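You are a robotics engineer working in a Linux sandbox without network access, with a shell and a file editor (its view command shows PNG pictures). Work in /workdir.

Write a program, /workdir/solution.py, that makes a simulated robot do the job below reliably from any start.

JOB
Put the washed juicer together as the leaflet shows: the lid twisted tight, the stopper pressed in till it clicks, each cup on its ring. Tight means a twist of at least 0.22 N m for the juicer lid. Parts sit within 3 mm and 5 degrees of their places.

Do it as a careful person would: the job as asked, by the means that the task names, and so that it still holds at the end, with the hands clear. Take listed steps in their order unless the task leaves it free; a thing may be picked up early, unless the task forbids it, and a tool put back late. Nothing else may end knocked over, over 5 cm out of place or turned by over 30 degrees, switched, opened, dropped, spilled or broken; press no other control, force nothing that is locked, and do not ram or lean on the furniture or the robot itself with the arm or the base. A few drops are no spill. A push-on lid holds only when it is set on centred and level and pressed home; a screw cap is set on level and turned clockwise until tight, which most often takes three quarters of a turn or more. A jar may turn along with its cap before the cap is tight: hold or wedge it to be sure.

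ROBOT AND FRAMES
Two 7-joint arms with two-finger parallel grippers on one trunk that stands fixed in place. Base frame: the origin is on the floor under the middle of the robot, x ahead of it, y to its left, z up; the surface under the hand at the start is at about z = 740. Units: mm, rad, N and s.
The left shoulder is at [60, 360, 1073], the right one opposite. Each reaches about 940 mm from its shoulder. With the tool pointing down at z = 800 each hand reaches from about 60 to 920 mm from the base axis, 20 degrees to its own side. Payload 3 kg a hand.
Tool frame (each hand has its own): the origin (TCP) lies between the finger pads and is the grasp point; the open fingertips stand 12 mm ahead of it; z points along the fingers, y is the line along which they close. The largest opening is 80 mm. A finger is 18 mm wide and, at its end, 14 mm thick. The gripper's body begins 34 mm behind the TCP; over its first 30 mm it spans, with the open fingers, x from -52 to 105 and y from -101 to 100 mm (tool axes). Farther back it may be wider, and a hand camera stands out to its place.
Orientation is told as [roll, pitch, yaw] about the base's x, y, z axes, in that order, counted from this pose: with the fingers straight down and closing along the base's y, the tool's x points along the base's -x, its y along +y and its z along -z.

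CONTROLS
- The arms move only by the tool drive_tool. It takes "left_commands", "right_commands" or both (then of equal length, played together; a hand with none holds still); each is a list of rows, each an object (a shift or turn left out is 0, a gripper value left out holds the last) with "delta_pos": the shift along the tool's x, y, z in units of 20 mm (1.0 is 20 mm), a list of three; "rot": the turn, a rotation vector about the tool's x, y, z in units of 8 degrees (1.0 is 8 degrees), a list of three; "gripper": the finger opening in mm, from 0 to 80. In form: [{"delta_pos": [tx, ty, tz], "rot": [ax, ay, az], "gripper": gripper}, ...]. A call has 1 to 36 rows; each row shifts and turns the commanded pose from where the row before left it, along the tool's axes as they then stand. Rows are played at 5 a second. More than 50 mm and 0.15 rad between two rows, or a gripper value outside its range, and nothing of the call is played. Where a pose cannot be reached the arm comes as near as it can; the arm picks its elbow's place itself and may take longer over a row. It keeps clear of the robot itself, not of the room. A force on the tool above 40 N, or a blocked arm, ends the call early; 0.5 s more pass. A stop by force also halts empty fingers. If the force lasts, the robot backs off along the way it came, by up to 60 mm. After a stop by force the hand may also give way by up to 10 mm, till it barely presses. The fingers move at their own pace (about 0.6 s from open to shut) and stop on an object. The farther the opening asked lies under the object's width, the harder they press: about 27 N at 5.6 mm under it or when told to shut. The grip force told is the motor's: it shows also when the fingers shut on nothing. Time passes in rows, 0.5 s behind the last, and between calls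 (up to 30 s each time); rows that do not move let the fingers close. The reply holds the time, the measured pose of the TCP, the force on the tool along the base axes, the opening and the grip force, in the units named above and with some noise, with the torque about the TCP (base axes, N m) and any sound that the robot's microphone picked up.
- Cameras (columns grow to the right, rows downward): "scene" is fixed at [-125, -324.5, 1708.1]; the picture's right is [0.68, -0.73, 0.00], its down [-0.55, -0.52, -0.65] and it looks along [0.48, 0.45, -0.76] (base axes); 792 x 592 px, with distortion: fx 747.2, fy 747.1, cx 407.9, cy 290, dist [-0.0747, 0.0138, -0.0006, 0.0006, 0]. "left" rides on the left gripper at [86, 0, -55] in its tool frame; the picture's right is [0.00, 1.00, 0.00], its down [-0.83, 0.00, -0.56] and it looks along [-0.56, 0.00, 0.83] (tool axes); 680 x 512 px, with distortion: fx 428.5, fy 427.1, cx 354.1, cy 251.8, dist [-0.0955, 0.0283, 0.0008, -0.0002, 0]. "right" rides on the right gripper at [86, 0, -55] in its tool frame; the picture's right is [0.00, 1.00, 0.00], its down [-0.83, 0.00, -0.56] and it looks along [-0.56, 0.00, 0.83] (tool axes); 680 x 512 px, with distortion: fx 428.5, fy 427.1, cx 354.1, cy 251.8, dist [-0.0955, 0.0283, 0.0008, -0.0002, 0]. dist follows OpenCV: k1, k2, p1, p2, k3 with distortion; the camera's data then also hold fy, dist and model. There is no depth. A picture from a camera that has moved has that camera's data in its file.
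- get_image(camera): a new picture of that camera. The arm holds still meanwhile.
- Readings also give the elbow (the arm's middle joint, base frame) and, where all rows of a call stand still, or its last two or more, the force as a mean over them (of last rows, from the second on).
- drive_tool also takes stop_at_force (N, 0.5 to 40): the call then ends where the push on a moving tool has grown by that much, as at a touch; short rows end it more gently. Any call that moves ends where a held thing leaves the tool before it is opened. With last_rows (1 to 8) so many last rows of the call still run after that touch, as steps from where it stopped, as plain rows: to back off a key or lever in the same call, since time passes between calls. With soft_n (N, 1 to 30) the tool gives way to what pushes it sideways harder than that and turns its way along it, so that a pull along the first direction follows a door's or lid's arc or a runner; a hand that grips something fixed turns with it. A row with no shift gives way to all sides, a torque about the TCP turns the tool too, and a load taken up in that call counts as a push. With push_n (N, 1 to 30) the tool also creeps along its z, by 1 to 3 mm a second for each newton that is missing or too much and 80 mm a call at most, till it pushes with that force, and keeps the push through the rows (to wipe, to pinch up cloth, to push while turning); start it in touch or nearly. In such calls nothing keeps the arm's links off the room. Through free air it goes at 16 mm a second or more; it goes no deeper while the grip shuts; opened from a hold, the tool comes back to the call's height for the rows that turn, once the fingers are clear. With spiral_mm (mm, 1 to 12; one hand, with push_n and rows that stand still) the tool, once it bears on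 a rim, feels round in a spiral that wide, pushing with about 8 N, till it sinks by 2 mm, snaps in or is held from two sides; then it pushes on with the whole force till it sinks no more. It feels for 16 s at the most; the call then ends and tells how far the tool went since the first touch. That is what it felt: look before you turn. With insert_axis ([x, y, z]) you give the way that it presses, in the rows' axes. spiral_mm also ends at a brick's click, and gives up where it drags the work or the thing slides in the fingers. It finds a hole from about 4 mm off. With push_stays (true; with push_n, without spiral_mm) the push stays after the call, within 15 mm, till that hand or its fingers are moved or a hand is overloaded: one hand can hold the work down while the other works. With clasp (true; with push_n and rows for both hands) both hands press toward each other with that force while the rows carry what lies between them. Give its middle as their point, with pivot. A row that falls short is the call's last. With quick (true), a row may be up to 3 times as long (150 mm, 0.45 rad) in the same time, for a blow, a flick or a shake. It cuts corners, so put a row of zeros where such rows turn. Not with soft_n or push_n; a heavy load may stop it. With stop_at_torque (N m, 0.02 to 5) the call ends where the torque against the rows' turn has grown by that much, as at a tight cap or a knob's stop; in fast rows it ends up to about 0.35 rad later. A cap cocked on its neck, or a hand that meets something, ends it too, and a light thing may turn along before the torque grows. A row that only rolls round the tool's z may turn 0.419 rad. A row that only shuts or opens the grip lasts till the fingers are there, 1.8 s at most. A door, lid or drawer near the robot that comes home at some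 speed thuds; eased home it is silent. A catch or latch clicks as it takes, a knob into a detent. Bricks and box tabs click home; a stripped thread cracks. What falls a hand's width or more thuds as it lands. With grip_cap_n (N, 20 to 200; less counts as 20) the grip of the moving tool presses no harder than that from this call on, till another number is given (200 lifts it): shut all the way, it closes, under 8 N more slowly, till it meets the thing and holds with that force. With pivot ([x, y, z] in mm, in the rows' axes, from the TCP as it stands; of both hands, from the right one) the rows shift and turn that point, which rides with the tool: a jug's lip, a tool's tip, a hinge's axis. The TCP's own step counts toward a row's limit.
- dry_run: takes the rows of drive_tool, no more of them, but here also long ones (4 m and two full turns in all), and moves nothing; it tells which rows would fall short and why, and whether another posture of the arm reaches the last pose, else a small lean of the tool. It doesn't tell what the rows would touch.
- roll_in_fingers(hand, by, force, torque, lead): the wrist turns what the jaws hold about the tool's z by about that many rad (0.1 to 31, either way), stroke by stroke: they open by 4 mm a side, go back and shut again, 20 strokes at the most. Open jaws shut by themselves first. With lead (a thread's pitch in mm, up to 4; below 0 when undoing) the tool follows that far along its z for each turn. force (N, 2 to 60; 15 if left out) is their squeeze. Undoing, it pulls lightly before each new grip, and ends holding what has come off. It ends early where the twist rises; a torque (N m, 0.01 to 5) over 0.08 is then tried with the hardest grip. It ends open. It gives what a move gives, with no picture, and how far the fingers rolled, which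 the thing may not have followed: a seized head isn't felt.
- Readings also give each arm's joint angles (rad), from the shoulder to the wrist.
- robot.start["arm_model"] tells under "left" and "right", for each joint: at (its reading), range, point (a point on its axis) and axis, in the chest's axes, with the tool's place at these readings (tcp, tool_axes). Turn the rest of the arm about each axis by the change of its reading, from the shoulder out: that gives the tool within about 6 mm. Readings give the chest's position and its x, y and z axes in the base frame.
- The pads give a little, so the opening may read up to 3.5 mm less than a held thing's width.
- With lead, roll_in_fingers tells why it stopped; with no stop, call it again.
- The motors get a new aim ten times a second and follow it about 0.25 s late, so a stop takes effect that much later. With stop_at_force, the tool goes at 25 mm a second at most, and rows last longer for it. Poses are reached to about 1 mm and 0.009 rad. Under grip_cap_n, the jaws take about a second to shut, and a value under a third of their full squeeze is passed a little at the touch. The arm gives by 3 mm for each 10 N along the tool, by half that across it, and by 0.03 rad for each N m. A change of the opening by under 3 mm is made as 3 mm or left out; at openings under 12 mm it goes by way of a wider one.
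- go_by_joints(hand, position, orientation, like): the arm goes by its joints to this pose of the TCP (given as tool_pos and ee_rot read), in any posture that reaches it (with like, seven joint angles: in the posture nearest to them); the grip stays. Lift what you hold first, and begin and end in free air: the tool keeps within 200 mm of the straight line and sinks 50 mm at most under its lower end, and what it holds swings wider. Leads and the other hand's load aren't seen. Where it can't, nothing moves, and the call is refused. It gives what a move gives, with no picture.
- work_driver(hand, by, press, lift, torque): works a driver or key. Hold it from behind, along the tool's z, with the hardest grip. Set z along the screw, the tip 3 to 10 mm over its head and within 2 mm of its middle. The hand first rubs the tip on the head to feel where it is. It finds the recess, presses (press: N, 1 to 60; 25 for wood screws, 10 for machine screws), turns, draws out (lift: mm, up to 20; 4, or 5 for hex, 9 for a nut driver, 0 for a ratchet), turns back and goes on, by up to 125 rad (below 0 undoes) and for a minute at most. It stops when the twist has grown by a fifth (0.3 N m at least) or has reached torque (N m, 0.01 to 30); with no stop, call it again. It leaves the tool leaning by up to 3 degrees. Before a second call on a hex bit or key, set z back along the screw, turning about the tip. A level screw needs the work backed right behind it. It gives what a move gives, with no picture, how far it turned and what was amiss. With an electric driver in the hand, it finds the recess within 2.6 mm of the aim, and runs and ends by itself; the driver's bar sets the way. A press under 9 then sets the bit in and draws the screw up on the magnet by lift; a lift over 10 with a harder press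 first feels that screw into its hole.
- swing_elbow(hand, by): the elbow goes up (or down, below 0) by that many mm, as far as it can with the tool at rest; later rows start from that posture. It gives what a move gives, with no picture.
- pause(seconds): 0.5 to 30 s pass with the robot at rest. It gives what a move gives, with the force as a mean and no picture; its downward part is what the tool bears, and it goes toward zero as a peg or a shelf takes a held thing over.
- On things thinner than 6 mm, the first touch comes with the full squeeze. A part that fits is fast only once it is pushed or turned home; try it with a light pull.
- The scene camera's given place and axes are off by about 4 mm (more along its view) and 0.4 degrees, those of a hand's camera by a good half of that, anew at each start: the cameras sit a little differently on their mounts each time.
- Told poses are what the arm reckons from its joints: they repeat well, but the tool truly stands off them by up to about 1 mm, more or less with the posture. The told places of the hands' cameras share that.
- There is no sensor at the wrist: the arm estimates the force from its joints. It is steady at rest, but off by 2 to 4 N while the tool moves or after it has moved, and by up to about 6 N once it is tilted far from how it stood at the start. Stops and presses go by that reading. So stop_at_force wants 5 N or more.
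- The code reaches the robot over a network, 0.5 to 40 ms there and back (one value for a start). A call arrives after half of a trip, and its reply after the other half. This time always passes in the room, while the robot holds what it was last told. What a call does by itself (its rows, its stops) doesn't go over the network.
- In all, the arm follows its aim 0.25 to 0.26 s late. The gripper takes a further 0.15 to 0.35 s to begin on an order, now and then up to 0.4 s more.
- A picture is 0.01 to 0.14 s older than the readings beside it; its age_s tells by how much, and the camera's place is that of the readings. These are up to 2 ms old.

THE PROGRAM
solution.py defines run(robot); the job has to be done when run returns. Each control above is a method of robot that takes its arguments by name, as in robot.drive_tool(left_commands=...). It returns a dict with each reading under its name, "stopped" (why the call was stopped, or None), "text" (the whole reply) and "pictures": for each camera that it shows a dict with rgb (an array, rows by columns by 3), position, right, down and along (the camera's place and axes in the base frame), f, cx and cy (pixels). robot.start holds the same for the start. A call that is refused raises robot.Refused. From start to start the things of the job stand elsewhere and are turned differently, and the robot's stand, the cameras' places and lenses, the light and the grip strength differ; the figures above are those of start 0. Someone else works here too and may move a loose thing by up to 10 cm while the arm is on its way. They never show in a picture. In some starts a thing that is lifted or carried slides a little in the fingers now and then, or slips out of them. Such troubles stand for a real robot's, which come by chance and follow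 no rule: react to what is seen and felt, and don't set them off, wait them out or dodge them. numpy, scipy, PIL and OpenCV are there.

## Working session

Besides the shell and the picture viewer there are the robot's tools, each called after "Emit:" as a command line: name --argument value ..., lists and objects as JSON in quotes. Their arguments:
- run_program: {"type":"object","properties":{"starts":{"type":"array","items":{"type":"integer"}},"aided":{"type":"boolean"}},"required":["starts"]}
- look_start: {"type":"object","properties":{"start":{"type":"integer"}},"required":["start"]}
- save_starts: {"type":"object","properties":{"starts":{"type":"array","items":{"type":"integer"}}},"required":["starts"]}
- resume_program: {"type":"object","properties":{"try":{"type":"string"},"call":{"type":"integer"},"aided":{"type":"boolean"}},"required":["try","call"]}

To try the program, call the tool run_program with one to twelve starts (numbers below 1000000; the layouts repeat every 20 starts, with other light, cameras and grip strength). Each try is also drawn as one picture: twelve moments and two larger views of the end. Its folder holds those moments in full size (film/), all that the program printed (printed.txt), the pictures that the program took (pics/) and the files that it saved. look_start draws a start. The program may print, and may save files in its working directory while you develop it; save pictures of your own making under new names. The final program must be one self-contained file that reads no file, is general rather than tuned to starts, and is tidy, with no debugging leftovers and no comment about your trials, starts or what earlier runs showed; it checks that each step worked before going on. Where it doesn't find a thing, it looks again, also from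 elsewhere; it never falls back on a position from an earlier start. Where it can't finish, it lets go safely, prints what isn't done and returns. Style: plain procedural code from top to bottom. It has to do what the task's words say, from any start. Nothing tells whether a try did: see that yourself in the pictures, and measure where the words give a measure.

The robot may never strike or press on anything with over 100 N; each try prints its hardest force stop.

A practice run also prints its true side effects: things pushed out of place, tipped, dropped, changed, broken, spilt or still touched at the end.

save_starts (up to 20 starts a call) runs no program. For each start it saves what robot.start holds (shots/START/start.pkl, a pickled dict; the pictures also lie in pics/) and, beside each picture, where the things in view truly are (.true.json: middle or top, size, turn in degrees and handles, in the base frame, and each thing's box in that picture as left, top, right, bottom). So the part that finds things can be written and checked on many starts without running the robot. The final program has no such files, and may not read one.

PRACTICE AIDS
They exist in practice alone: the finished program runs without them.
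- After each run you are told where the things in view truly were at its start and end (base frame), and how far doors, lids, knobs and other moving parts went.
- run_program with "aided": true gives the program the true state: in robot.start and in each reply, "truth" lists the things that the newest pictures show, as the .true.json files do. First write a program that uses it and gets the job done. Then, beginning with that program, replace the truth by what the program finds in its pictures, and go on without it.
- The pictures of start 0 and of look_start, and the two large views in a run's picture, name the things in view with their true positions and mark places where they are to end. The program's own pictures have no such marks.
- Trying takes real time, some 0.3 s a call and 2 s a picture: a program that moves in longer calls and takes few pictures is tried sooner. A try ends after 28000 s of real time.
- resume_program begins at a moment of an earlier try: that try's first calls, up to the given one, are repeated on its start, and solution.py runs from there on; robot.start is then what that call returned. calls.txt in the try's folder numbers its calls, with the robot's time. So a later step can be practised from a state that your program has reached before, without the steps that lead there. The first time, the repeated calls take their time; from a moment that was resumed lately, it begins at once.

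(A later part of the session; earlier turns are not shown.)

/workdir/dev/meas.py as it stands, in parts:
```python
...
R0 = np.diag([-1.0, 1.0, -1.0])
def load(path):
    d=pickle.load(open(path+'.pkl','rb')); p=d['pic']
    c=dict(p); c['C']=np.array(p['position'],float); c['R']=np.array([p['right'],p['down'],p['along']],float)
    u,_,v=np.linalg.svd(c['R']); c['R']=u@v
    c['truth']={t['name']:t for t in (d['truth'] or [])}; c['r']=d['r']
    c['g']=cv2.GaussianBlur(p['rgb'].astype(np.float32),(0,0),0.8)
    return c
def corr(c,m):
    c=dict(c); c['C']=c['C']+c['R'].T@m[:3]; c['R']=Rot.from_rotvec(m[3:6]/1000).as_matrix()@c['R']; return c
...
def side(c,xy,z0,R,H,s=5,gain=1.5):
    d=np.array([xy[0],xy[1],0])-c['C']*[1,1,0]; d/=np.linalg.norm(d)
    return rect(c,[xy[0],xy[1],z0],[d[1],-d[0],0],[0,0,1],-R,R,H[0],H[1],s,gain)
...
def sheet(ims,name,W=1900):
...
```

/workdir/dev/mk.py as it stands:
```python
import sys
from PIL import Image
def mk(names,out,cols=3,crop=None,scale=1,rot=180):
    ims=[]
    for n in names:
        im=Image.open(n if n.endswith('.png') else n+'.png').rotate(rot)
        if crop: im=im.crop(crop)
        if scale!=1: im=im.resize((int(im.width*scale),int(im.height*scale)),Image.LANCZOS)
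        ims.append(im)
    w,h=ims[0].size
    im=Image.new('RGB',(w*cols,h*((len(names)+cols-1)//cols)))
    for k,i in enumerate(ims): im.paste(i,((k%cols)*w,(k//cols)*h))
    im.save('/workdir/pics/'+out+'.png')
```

View /workdir/pics/m.png

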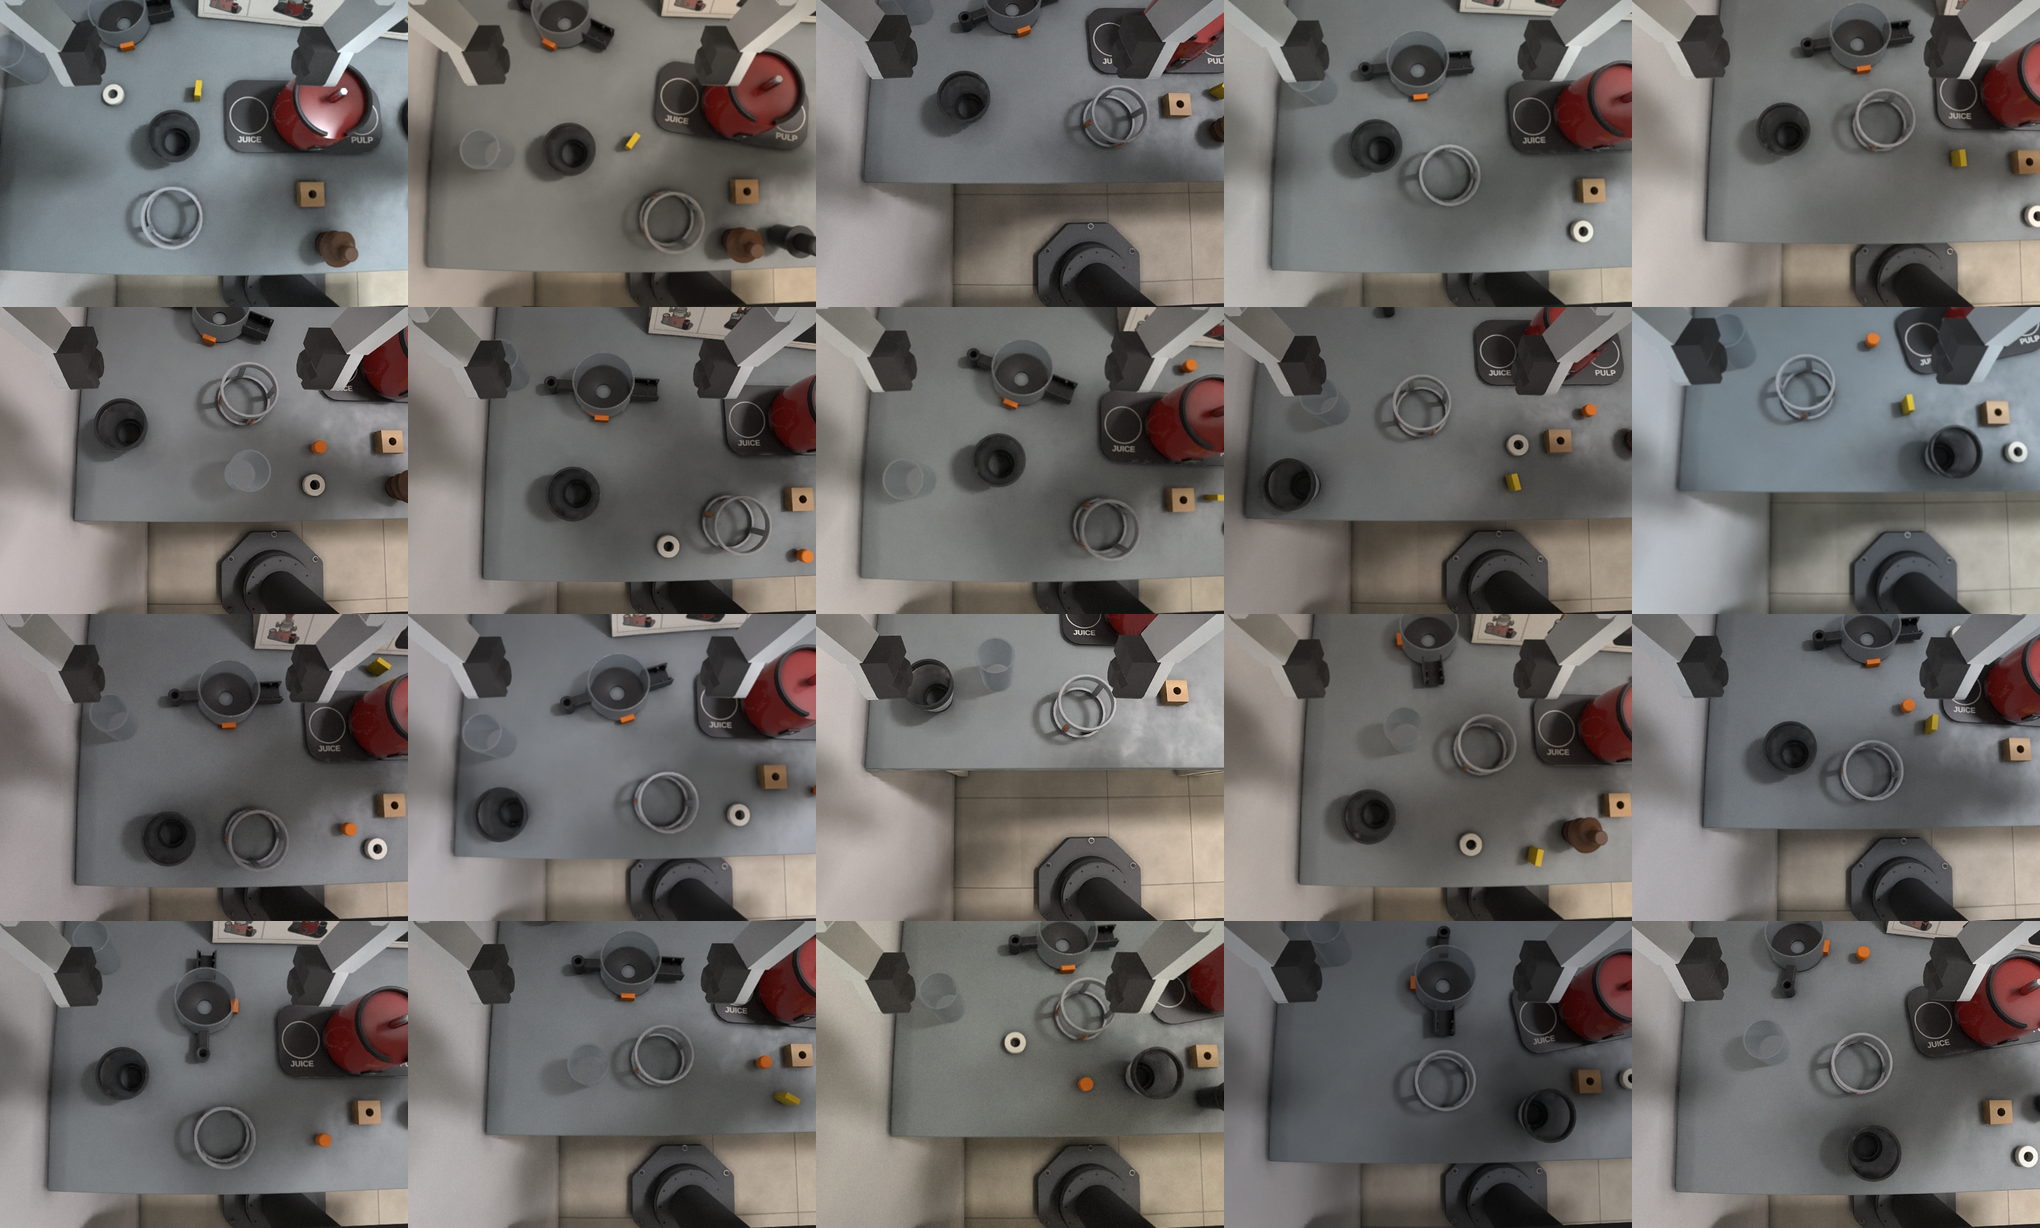

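View /workdir/pics/m2.png

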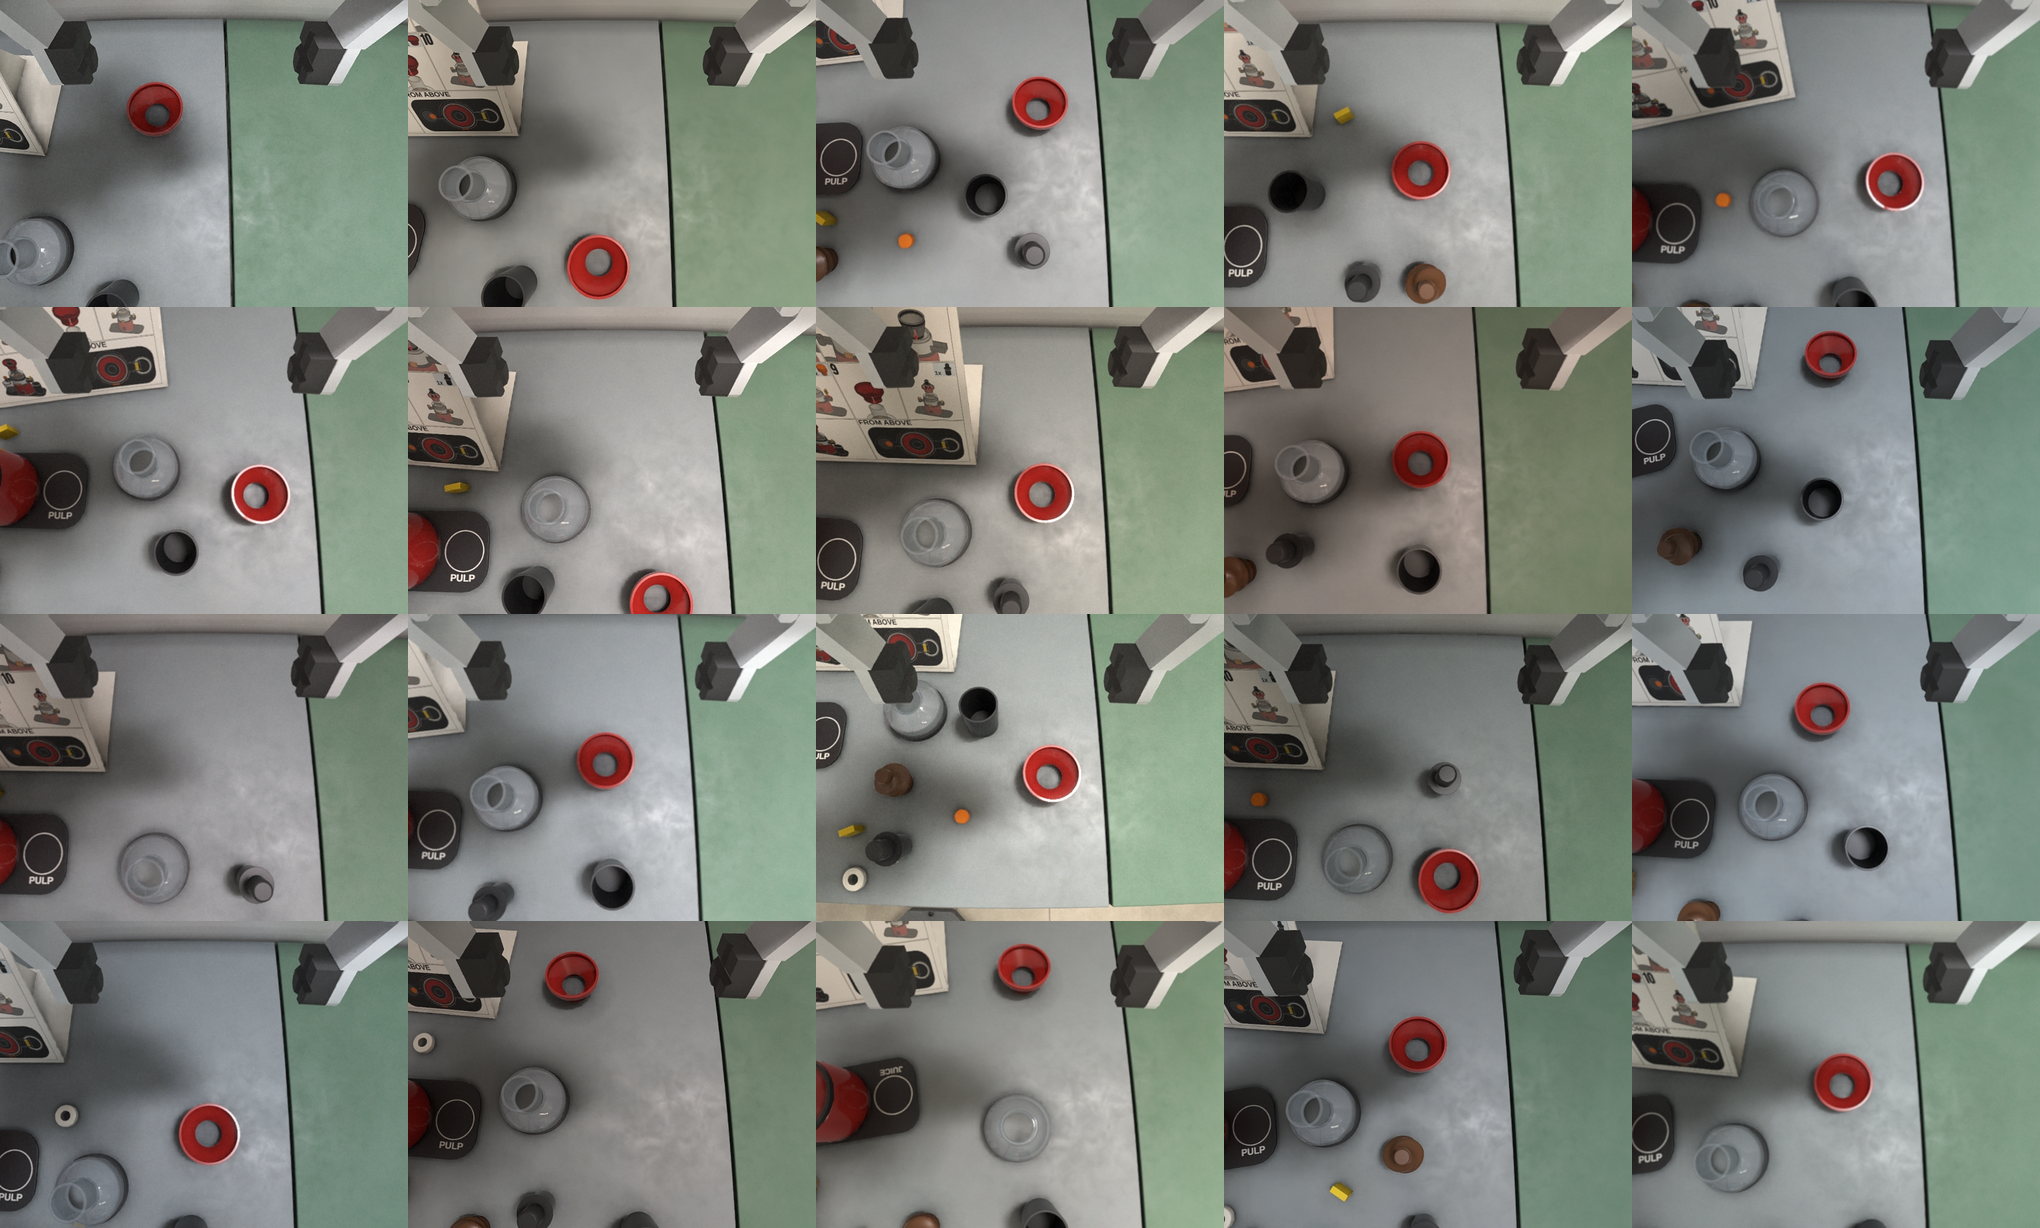

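```bash
cd /workdir/dev; python3 -c "
from meas import *
np.set_printoptions(suppress=True,precision=3,linewidth=200)
for n in range(20,40,2):
  for h,nm in (('left','sl2'),('right','sr4')):
    c=load('../data/%d/%s'%(n,nm)); r=c['r']
    R=Rot.from_euler('xyz',r[h+'_ee_rot']).as_matrix()@R0; P=np.array(r[h+'_tool_pos'])
    g=c['rgb'].astype(np.float32).mean(2); gx=cv2.Sobel(cv2.GaussianBlur(g,(0,0),1),cv2.CV_32F,1,0)/8
    print(n,h[0],R.T@(c['C']-P),R.T@c['R'][2],c['f'],c['fy'],c['cx'],c['cy'],c['dist'][:2],c['rgb'].shape,'med',np.median(g).round(),'noise',np.median(abs(gx)).round(2), c.get('age_s'))
print(c['position'],c['right'],c['along'],[k for k in c])
"
```

```text
20 l [ 86.195  -0.556 -53.26 ] [-0.561  0.     0.828] 428.5 427.1 354.1 251.8 [-0.096  0.028] (512, 680, 3) med 122.0 noise 0.49 0.031
20 r [ 85.808  -1.209 -54.317] [-0.562 -0.     0.827] 428.5 427.1 354.1 251.8 [-0.096  0.028] (512, 680, 3) med 135.0 noise 0.45 0.025
22 l [ 85.687  -1.159 -53.746] [-0.561 -0.001  0.828] 428.5 427.1 354.1 251.8 [-0.096  0.028] (512, 680, 3) med 109.0 noise 0.45 0.027
22 r [ 84.904  -0.726 -54.916] [-0.561 -0.     0.828] 428.5 427.1 354.1 251.8 [-0.096  0.028] (512, 680, 3) med 144.0 noise 0.32 0.054
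24 l [ 86.121  -0.643 -53.066] [-0.562 -0.     0.827] 428.5 427.1 354.1 251.8 [-0.096  0.028] (512, 680, 3) med 112.0 noise 0.4 0.038
24 r [ 85.537  -1.709 -54.738] [-0.561 -0.     0.828] 428.5 427.1 354.1 251.8 [-0.096  0.028] (512, 680, 3) med 131.0 noise 0.35 0.03
26 l [ 85.714  -1.091 -53.737] [-0.562  0.002  0.827] 428.5 427.1 354.1 251.8 [-0.096  0.028] (512, 680, 3) med 98.0 noise 0.35 0.028
26 r [ 85.114  -0.7   -54.842] [-0.562  0.002  0.827] 428.5 427.1 354.1 251.8 [-0.096  0.028] (512, 680, 3) med 146.0 noise 0.43 0.034
28 l [ 86.296  -0.306 -52.97 ] [-0.562 -0.     0.827] 428.5 427.1 354.1 251.8 [-0.096  0.028] (512, 680, 3) med 97.0 noise 0.37 0.088
28 r [ 85.591  -0.592 -54.074] [-0.561 -0.002  0.828] 428.5 427.1 354.1 251.8 [-0.096  0.028] (512, 680, 3) med 111.0 noise 0.27 0.084
30 l [ 85.73    1.1   -53.502] [-0.564 -0.     0.826] 428.5 427.1 354.1 251.8 [-0.096  0.028] (512, 680, 3) med 97.0 noise 0.45 0.032
30 r [ 86.926   0.    -54.266] [-0.563 -0.     0.826] 428.5 427.1 354.1 251.8 [-0.096  0.028] (512, 680, 3) med 126.0 noise 0.39 0.023
32 l [ 84.022   1.    -54.178] [-0.562  0.001  0.827] 428.5 427.1 354.1 251.8 [-0.096  0.028] (512, 680, 3) med 132.0 noise 0.42 0.118
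32 r [ 86.279   1.109 -54.44 ] [-0.563  0.     0.827] 428.5 427.1 354.1 251.8 [-0.096  0.028] (512, 680, 3) med 158.0 noise 0.5 0.097
34 l [ 84.765  -0.56  -54.351] [-0.563  0.001  0.827] 428.5 427.1 354.1 251.8 [-0.096  0.028] (512, 680, 3) med 109.0 noise 0.43 0.041
34 r [ 85.112   0.394 -55.111] [-0.562  0.001  0.827] 428.5 427.1 354.1 251.8 [-0.096  0.028] (512, 680, 3) med 133.0 noise 0.27 0.027
36 l [ 86.158   0.5   -53.618] [-0.563 -0.     0.827] 428.5 427.1 354.1 251.8 [-0.096  0.028] (512, 680, 3) med 107.0 noise 0.44 0.076
36 r [ 86.129  -0.473 -53.533] [-0.562 -0.001  0.827] 428.5 427.1 354.1 251.8 [-0.096  0.028] (512, 680, 3) med 114.0 noise 0.29 0.081
38 l [ 85.796  -0.8   -53.973] [-0.562 -0.001  0.827] 428.5 427.1 354.1 251.8 [-0.096  0.028] (512, 680, 3) med 82.0 noise 0.3 0.05
38 r [ 85.684  -1.009 -54.661] [-0.564 -0.001  0.826] 428.5 427.1 354.1 251.8 [-0.096  0.028] (512, 680, 3) med 117.0 noise 0.25 0.037
[ 581.4 -340.6 1168.1] [ 0.     1.    -0.003] [ 0.211 -0.003 -0.977] ['position', 'right', 'down', 'along', 'f', 'cx', 'cy', 'fy', 'dist', 'model', 'age_s', 'rgb', 'C', 'R', 'truth', 'r', 'g']
```

```bash
cd /workdir/dev; ls ../runs/004_start0 ../runs/005_start0 ../runs/006_start0 ../runs/003_start0 | grep pkl | tr '\n' ' '; python3 -c "
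from mk import mk
mk(['../runs/005_start0/bowl_'+n for n in 'acdefg']+['../runs/006_start0/'+n for n in ['seal_a','seal_c','seal_d','cage_a','cage_c','cage_f','str_a','str_c','aug_a','aug_c']]+['../runs/007_start0/'+n for n in ['lid_a','lid_c','lid_d','aug_h']],'m',cols=4,scale=0.75)"
```

```text
leaf_0.pkl leaf_1.pkl leaf_2.pkl leaf_3.pkl leaf_4.pkl leaf_5.pkl leaf_6.pkl leaf_7.pkl leaf_8.pkl leaf_all.pkl auger_0.pkl auger_1.pkl auger_2.pkl block_0.pkl bowl_0.pkl bowl_1.pkl bowl_2.pkl bowl_3.pkl cage_0.pkl cage_1.pkl cage_2.pkl gate_0.pkl gate_1.pkl hopper_0.pkl hopper_1.pkl hopper_2.pkl jcup_0.pkl jcup_1.pkl lid_0.pkl lid_1.pkl lid_2.pkl motor_0.pkl motor_1.pkl motor_2.pkl motor_3.pkl pcup_0.pkl pcup_1.pkl pusher_0.pkl pusher_1.pkl pusher_2.pkl seal_0.pkl seal_1.pkl stopper_0.pkl stopper_1.pkl stopper_2.pkl strainer_0.pkl strainer_1.pkl bowl_a.pkl bowl_b.pkl bowl_c.pkl bowl_d.pkl bowl_e.pkl bowl_f.pkl bowl_g.pkl ml_0.pkl ml_1.pkl ml_2.pkl mr_0.pkl mr_1.pkl mr_2.pkl mr_3.pkl aug_a.pkl aug_b.pkl aug_c.pkl aug_d.pkl aug_e.pkl bowl_h.pkl cage_a.pkl cage_b.pkl cage_c.pkl cage_d.pkl cage_e.pkl cage_f.pkl finger_0.pkl seal_a.pkl seal_b.pkl seal_c.pkl seal_d.pkl seal_e.pkl seal_f.pkl str_a.pkl str_b.pkl str_c.pkl str_d.pkl str_e.pkl str_f.pkl 
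```

View /workdir/pics/m.png

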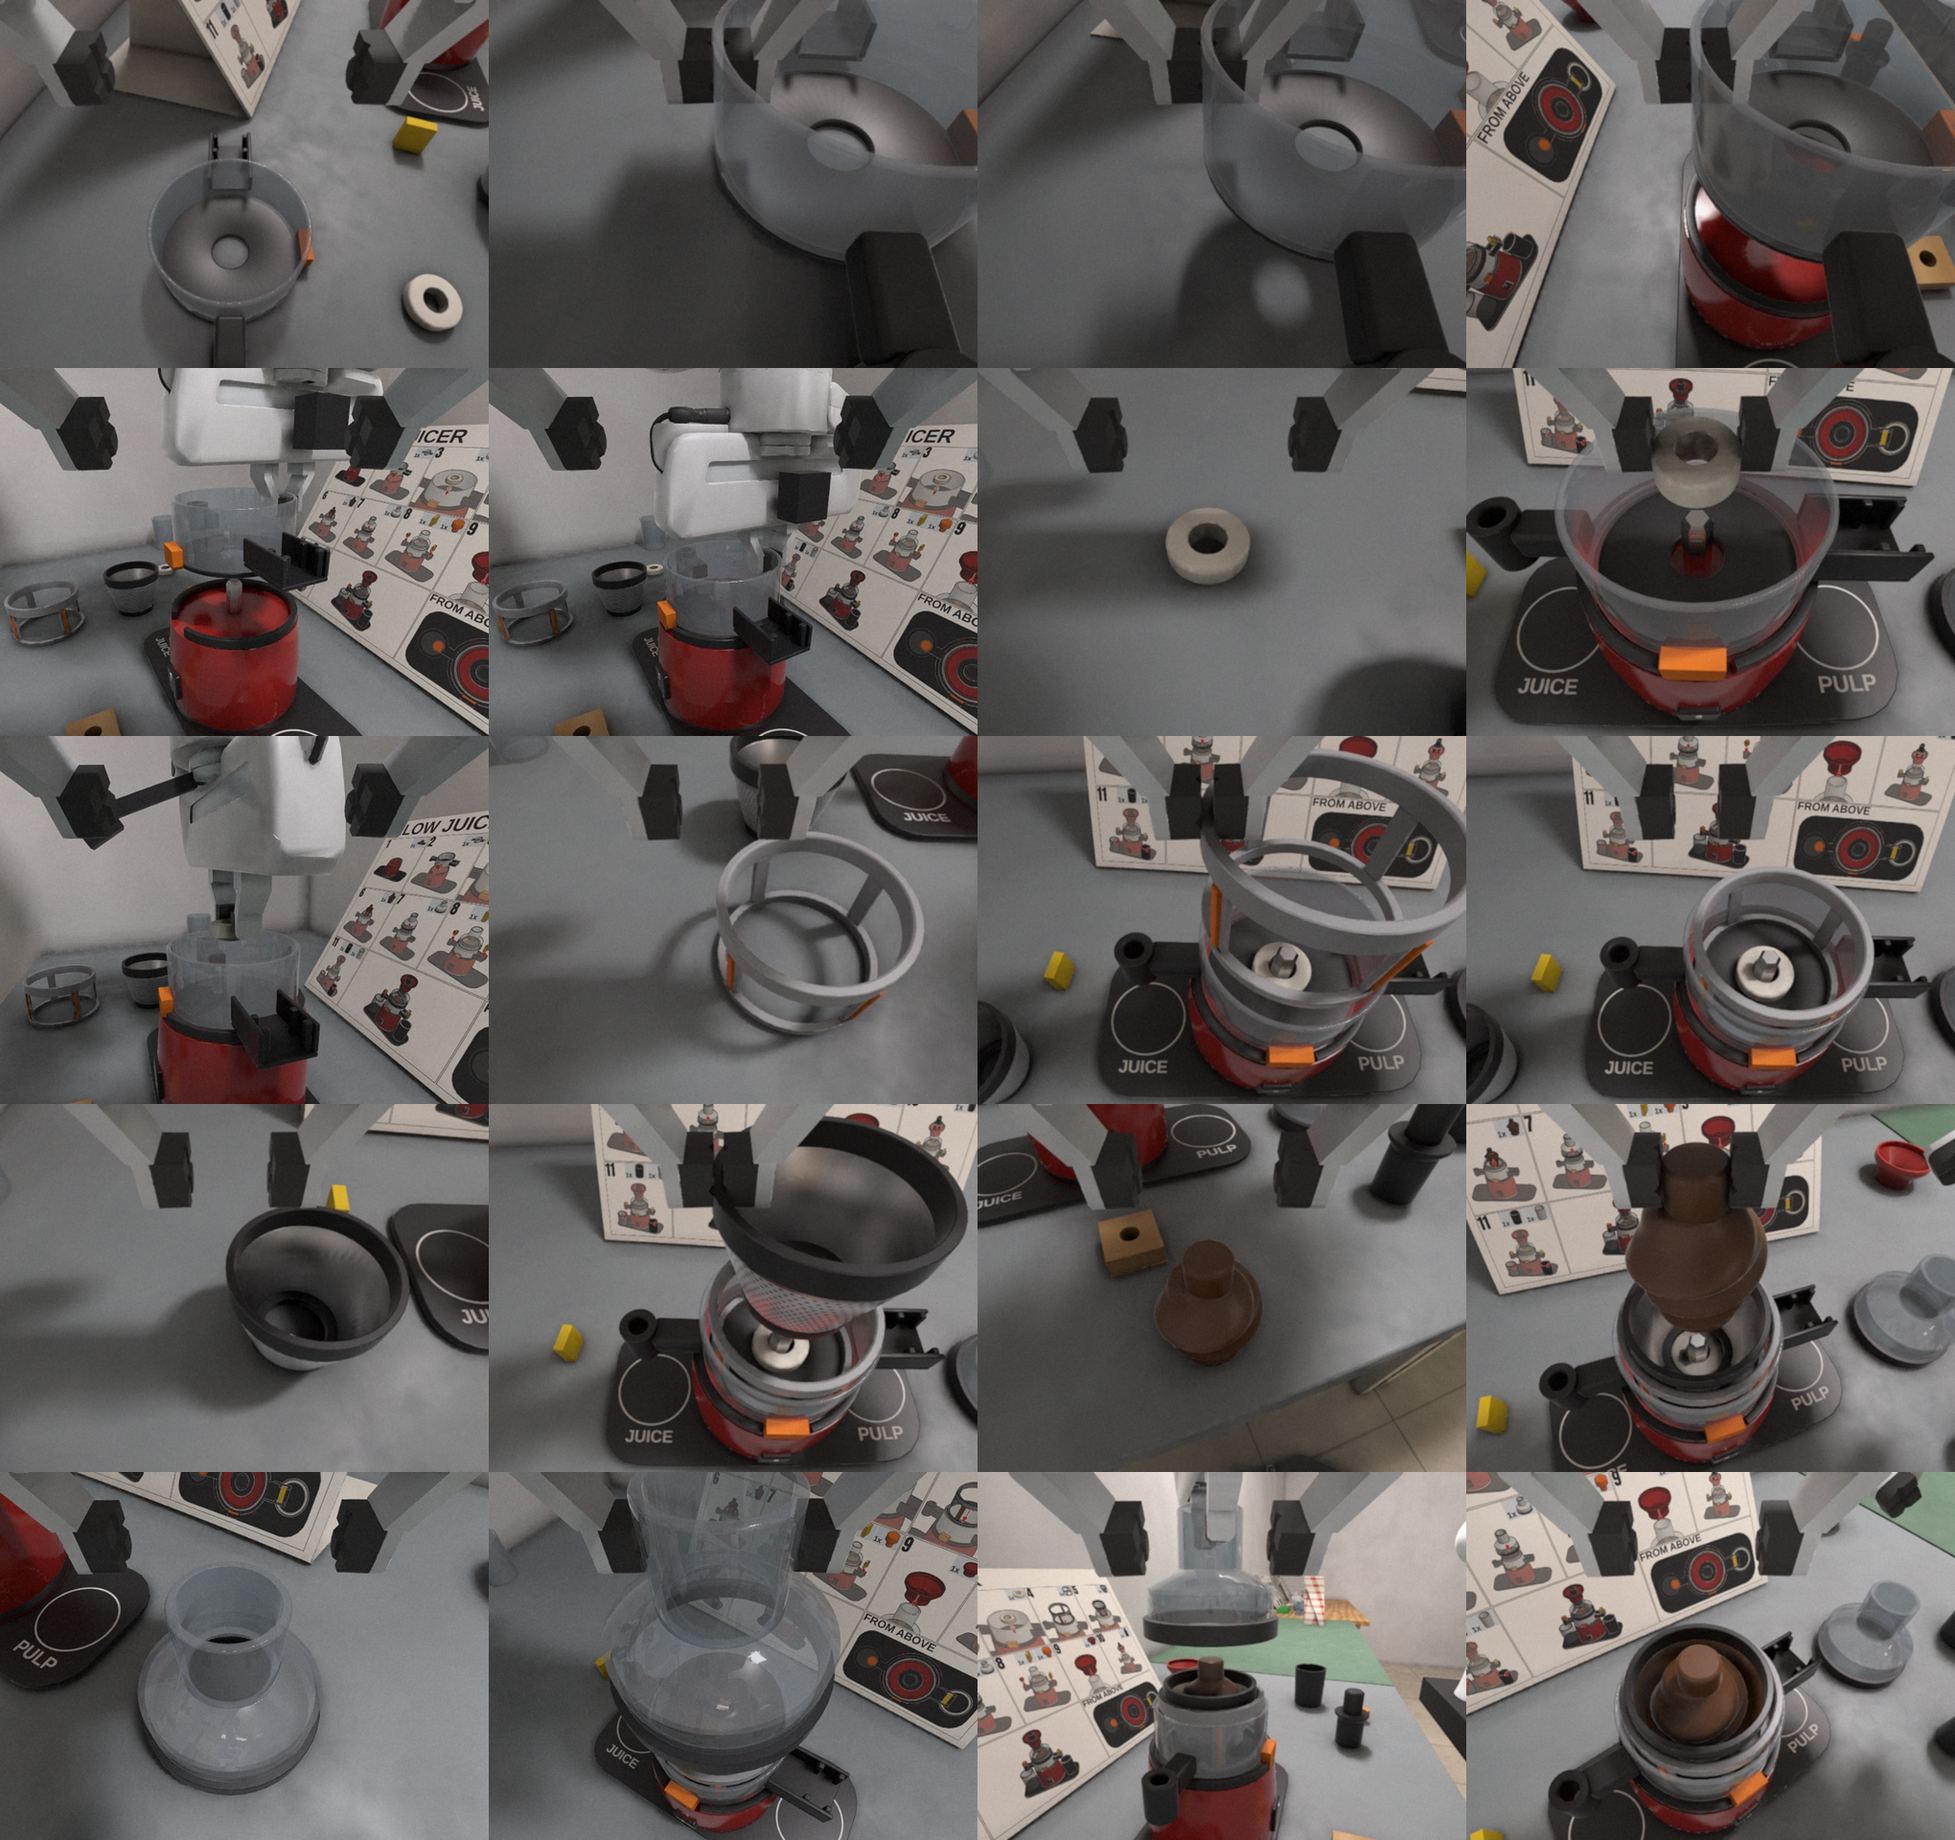

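```bash
cd /workdir/dev; python3 -c "
from meas import *
import glob
np.set_printoptions(suppress=True,precision=2,linewidth=200)
def f(p,h):
    c=load(p); r=c['r']
    if h+'_ee_rot' not in r: return
    R=Rot.from_euler('xyz',r[h+'_ee_rot']).as_matrix()@R0; P=np.array(r[h+'_tool_pos'])
    print(p[-16:],h[0],R.T@(c['C']-P),1000*(R.T@c['R'][2]),1000*(R.T@c['R'][0]),c.get('age_s'), r['chest position'])
for n in (32,28):
  for nm in ['sl%d'%k for k in range(6)]+['cl0','cl1']: f('../data/%d/%s'%(n,nm),'left')
  for nm in ['sr%d'%k for k in range(6)]+['cr0','cr1']: f('../data/%d/%s'%(n,nm),'right')
for p in sorted(glob.glob('../runs/014_start0/*_*.pkl')): f(p[:-4],'right')
"
```

```text
../data/32/sl0 l [ 84.8   1.5 -53.6] [-561.79   -0.    827.28] [  -0.9  1000.     -0.61] 0.089 [-0.0, 0.1, 1072.9]
../data/32/sl1 l [ 84.26   0.88 -53.87] [-562.04   -0.06  827.11] [   0.12 1000.      0.16] 0.118 [0.6, 0.2, 1072.9]
../data/32/sl2 l [ 84.02   1.   -54.18] [-561.51    1.01  827.47] [  -0.02 1000.     -1.24] 0.118 [0.1, 0.2, 1072.9]
../data/32/sl3 l [ 84.33   1.3  -53.9 ] [-561.43    0.87  827.52] [  -0.01 1000.     -1.06] 0.118 [0.3, 0.1, 1072.9]
../data/32/sl4 l [ 84.05   1.36 -53.82] [-561.28    0.35  827.63] [  -0.99 1000.     -1.09] 0.118 [0.3, 0.2, 1072.9]
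../data/32/sl5 l [ 84.91   1.12 -53.53] [-562.1    -0.51  827.07] [  -1.08 1000.     -0.11] 0.102 [-0.0, 0.2, 1072.9]
../data/32/cl0 l [ 83.83  -0.53 -53.8 ] [-563.17    0.32  826.34] [  -0.16 1000.     -0.5 ] 0.108 [0.2, 0.3, 1072.9]
../data/32/cl1 l [ 86.53   0.46 -53.54] [-561.02   -0.8   827.8 ] [   0.29 1000.      1.16] 0.103 [0.3, 0.2, 1072.9]
../data/32/sr0 r [ 86.31   1.99 -54.33] [-562.73    1.05  826.64] [   0.09 1000.     -1.21] 0.102 [-0.0, 0.1, 1072.9]
../data/32/sr1 r [ 85.89   1.62 -54.1 ] [-560.39    0.36  828.23] [  -1.53 1000.     -1.47] 0.098 [0.6, 0.2, 1072.9]
../data/32/sr2 r [ 85.64   2.   -54.45] [-561.77    1.34  827.3 ] [   0.35 1000.     -1.38] 0.098 [0.1, 0.2, 1072.9]
../data/32/sr3 r [ 86.     1.2  -54.27] [-562.18    1.31  827.02] [   0.59 1000.     -1.18] 0.098 [0.3, 0.1, 1072.9]
../data/32/sr4 r [ 86.28   1.11 -54.44] [-562.77    0.47  826.61] [   0.09 1000.     -0.51] 0.097 [0.3, 0.2, 1072.9]
../data/32/sr5 r [ 85.9    1.16 -54.6 ] [-562.02    0.4   827.12] [  -1.06 1000.     -1.2 ] 0.116 [-0.0, 0.2, 1072.9]
../data/32/cr0 r [ 86.7    0.68 -53.99] [-561.32    0.01  827.6 ] [  -0.41 1000.     -0.28] 0.12 [0.2, 0.2, 1072.9]
../data/32/cr1 r [ 84.38   0.25 -54.8 ] [-562.93   -0.29  826.5 ] [  -0.72 1000.     -0.15] 0.104 [0.2, 0.1, 1072.9]
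../data/28/sl0 l [ 86.91  -0.6  -53.63] [-562.48   -1.1   826.81] [  -0.16 1000.      1.22] 0.09 [-0.2, -0.1, 1072.9]
../data/28/sl1 l [ 86.32  -0.59 -53.37] [-562.36   -1.05  826.89] [  -0.09 1000.      1.21] 0.102 [0.3, -0.2, 1072.9]
../data/28/sl2 l [ 86.3   -0.31 -52.97] [-562.01   -0.37  827.13] [  -0.59 1000.      0.04] 0.088 [0.4, -0.1, 1072.9]
../data/28/sl3 l [ 86.44  -0.31 -53.06] [-562.17   -0.43  827.02] [  -0.92 1000.     -0.1 ] 0.103 [-0.1, -0.3, 1072.9]
../data/28/sl4 l [ 86.34  -0.52 -53.1 ] [-562.72   -1.08  826.65] [   0.35 1000.      1.54] 0.089 [0.1, -0.0, 1072.9]
../data/28/sl5 l [ 86.9   -0.56 -53.9 ] [-562.43   -1.77  826.84] [  -0.42 1000.      1.85] 0.102 [-0.1, -0.1, 1072.9]
../data/28/cl0 l [ 86.53   0.86 -53.05] [-560.94   -0.71  827.86] [  -0.07 1000.      0.82] 0.097 [0.1, -0.3, 1072.9]
../data/28/cl1 l [ 84.77  -1.15 -54.  ] [-563.39   -0.25  826.19] [  -0.72 1000.     -0.18] 0.093 [-0.1, -0.2, 1072.9]
../data/28/sr0 r [ 86.02  -1.29 -54.46] [-563.16   -1.78  826.35] [   0.29 1000.      2.35] 0.096 [-0.2, -0.1, 1072.9]
../data/28/sr1 r [ 85.99  -1.66 -54.24] [-562.01   -0.11  827.13] [  -0.48 1000.     -0.19] 0.107 [0.3, -0.2, 1072.9]
../data/28/sr2 r [ 85.75  -1.36 -54.51] [-561.05   -0.77  827.78] [   0.48 1000.      1.25] 0.083 [0.4, -0.1, 1072.9]
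../data/28/sr3 r [ 85.78  -1.16 -54.83] [-562.     -0.6   827.14] [  -0.64 1000.      0.3 ] 0.108 [-0.1, -0.3, 1072.9]
../data/28/sr4 r [ 85.59  -0.59 -54.07] [-560.99   -1.57  827.82] [  -0.46 1000.      1.59] 0.084 [0.1, -0.0, 1072.9]
../data/28/sr5 r [ 85.91  -1.05 -54.43] [-561.65   -2.06  827.37] [  -0.72 1000.      2.  ] 0.107 [-0.1, -0.1, 1072.9]
../data/28/cr0 r [ 85.15  -1.14 -54.55] [-562.59   -1.09  826.74] [  -1.09 1000.      0.58] 0.092 [-0.3, -0.4, 1072.9]
../data/28/cr1 r [ 87.02   0.46 -54.06] [-561.25   -0.25  827.65] [   0.26 1000.      0.48] 0.081 [0.0, -0.2, 1072.9]
014_start0/hop_a r [ 85.76   1.39 -54.51] [-560.73   -0.12  828.  ] [   0.25 1000.      0.31] 0.027 [0.1, 0.0, 1072.9]
014_start0/hop_b r [ 85.2    1.02 -54.51] [-560.43   -0.02  828.2 ] [   0.85 1000.      0.6 ] 0.049 [-0.0, 0.0, 1072.9]
014_start0/hop_c r [ 85.42   0.83 -54.74] [-560.77    0.6   827.97] [   1.3  1000.      0.16] 0.046 [-0.1, 0.0, 1072.9]
014_start0/hop_d r [ 85.37   0.74 -54.74] [-560.07    0.79  828.44] [   1.39 1000.     -0.01] 0.05 [-0.0, 0.0, 1072.9]
014_start0/hop_e r [ 85.51   0.78 -54.64] [-559.97    0.79  828.51] [   1.14 1000.     -0.18] 0.027 [-0.0, 0.0, 1072.9]
014_start0/hop_f r [ 85.52   1.   -54.34] [-560.51    0.53  828.15] [   0.95 1000.      0.  ] 0.027 [0.2, 0.1, 1072.9]
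/014_start0/pu_a r [ 86.18   1.34 -54.53] [-561.78   -0.67  827.29] [  -0.26 1000.      0.63] 0.028 [-0.2, 0.0, 1072.9]
/014_start0/pu_b r [ 86.25   0.96 -54.67] [-560.6    -2.38  828.08] [  -0.29 1000.      2.68] 0.032 [0.2, 0.0, 1072.9]
/014_start0/pu_c r [ 86.31   0.91 -54.57] [-561.69   -1.44  827.35] [   0.96 1000.      2.39] 0.02 [-0.0, 0.0, 1072.9]
/014_start0/pu_d r [ 86.13   0.85 -54.47] [-561.69   -1.76  827.35] [   1.01 1000.      2.81] 0.043 [-0.0, 0.0, 1072.9]
/014_start0/pu_e r [ 86.38   1.04 -54.67] [-561.49   -1.48  827.48] [   0.93 1000.      2.41] 0.041 [-0.0, 0.0, 1072.9]
/014_start0/pu_f r [ 86.19   0.97 -54.68] [-561.42   -1.42  827.53] [   1.16 1000.      2.5 ] 0.042 [0.2, 0.0, 1072.9]
art0/right_cup_a r [ 86.17  -0.76 -54.05] [-562.94   -2.11  826.49] [  -0.63 1000.      2.13] 0.049 [-0.2, 0.0, 1072.9]
art0/right_cup_b r [ 86.27  -0.49 -53.9 ] [-564.05   -1.42  825.74] [  -0.69 1000.      1.25] 0.03 [-0.0, 0.0, 1072.9]
art0/right_cup_c r [ 86.09  -0.27 -53.65] [-563.78   -0.96  825.93] [  -0.79 1000.      0.62] 0.037 [-0.0, 0.0, 1072.9]
art0/right_cup_d r [ 85.91  -0.89 -54.29] [-563.32   -0.34  826.24] [   0.54 1000.      0.78] 0.041 [0.1, 0.0, 1072.9]
art0/right_cup_e r [ 86.11  -0.77 -54.18] [-563.86   -0.92  825.87] [   0.2  1000.      1.25] 0.022 [-0.0, 0.0, 1072.9]
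art0/right_cup_f r [ 85.79  -0.56 -53.71] [-563.24    0.1   826.29] [  -0.21 1000.     -0.26] 0.052 [-0.0, 0.2, 1072.9]
art0/right_cup_g r [ 86.07  -0.87 -54.02] [-564.08   -0.96  825.72] [   0.22 1000.      1.32] 0.039 [-0.2, -0.1, 1072.9]
```

```bash
cd /workdir/dev; python3 -c "
from meas import *
m=pickle.load(open('mount0.pkl','rb'))
def L(p):
    c=load('../runs/'+p); r=c['r']
    h='l' if np.linalg.norm(c['C']-r['left_tool_pos'])<np.linalg.norm(c['C']-r['right_tool_pos']) else 'r'
    return corr(c,np.array([m[h+str(i)] for i in range(6)]))
ims=[]
for p,n,R,H in [('004_start0/auger_0','juicer auger',40,90),('004_start0/auger_1','juicer auger',40,90),('007_start0/lid_d','juicer lid',60,105),('004_start0/pusher_1','food pusher',35,100),('004_start0/pusher_2','food pusher',35,100),('004_start0/hopper_2','feed hopper',50,65),('006_start0/str_d','juice strainer',50,80),('006_start0/aug_d','juicer auger',40,90),('004_start0/pcup_1','pulp cup',40,90),('004_start0/stopper_2','spout stopper',20,35),('006_start0/cage_d','sweeper cage',55,70)]:
    c=L(p); t=c['truth'].get(n)
    if t is None: print('no',p); continue
    d=np.array(t['centre'])-c['C']; print(p,'elev',np.degrees(np.arctan2(-d[2],np.hypot(*d[:2]))).round(),'dist',np.linalg.norm(d).round(),t['centre'],t['foot_top_z'])
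    ims.append(side(c,t['centre'],t['foot_top_z'][0],R,(-15,H),s=4.5,gain=1.7))
sheet(ims,'m')
"
```

```text
Traceback (most recent call last):
  File "<string>", line 10, in <module>
    c=L(p); t=c['truth'].get(n)
  File "<string>", line 6, in L
    h='l' if np.linalg.norm(c['C']-r['left_tool_pos'])<np.linalg.norm(c['C']-r['right_tool_pos']) else 'r'
                                   ~^^^^^^^^^^^^^^^^^
KeyError: 'left_tool_pos'
```

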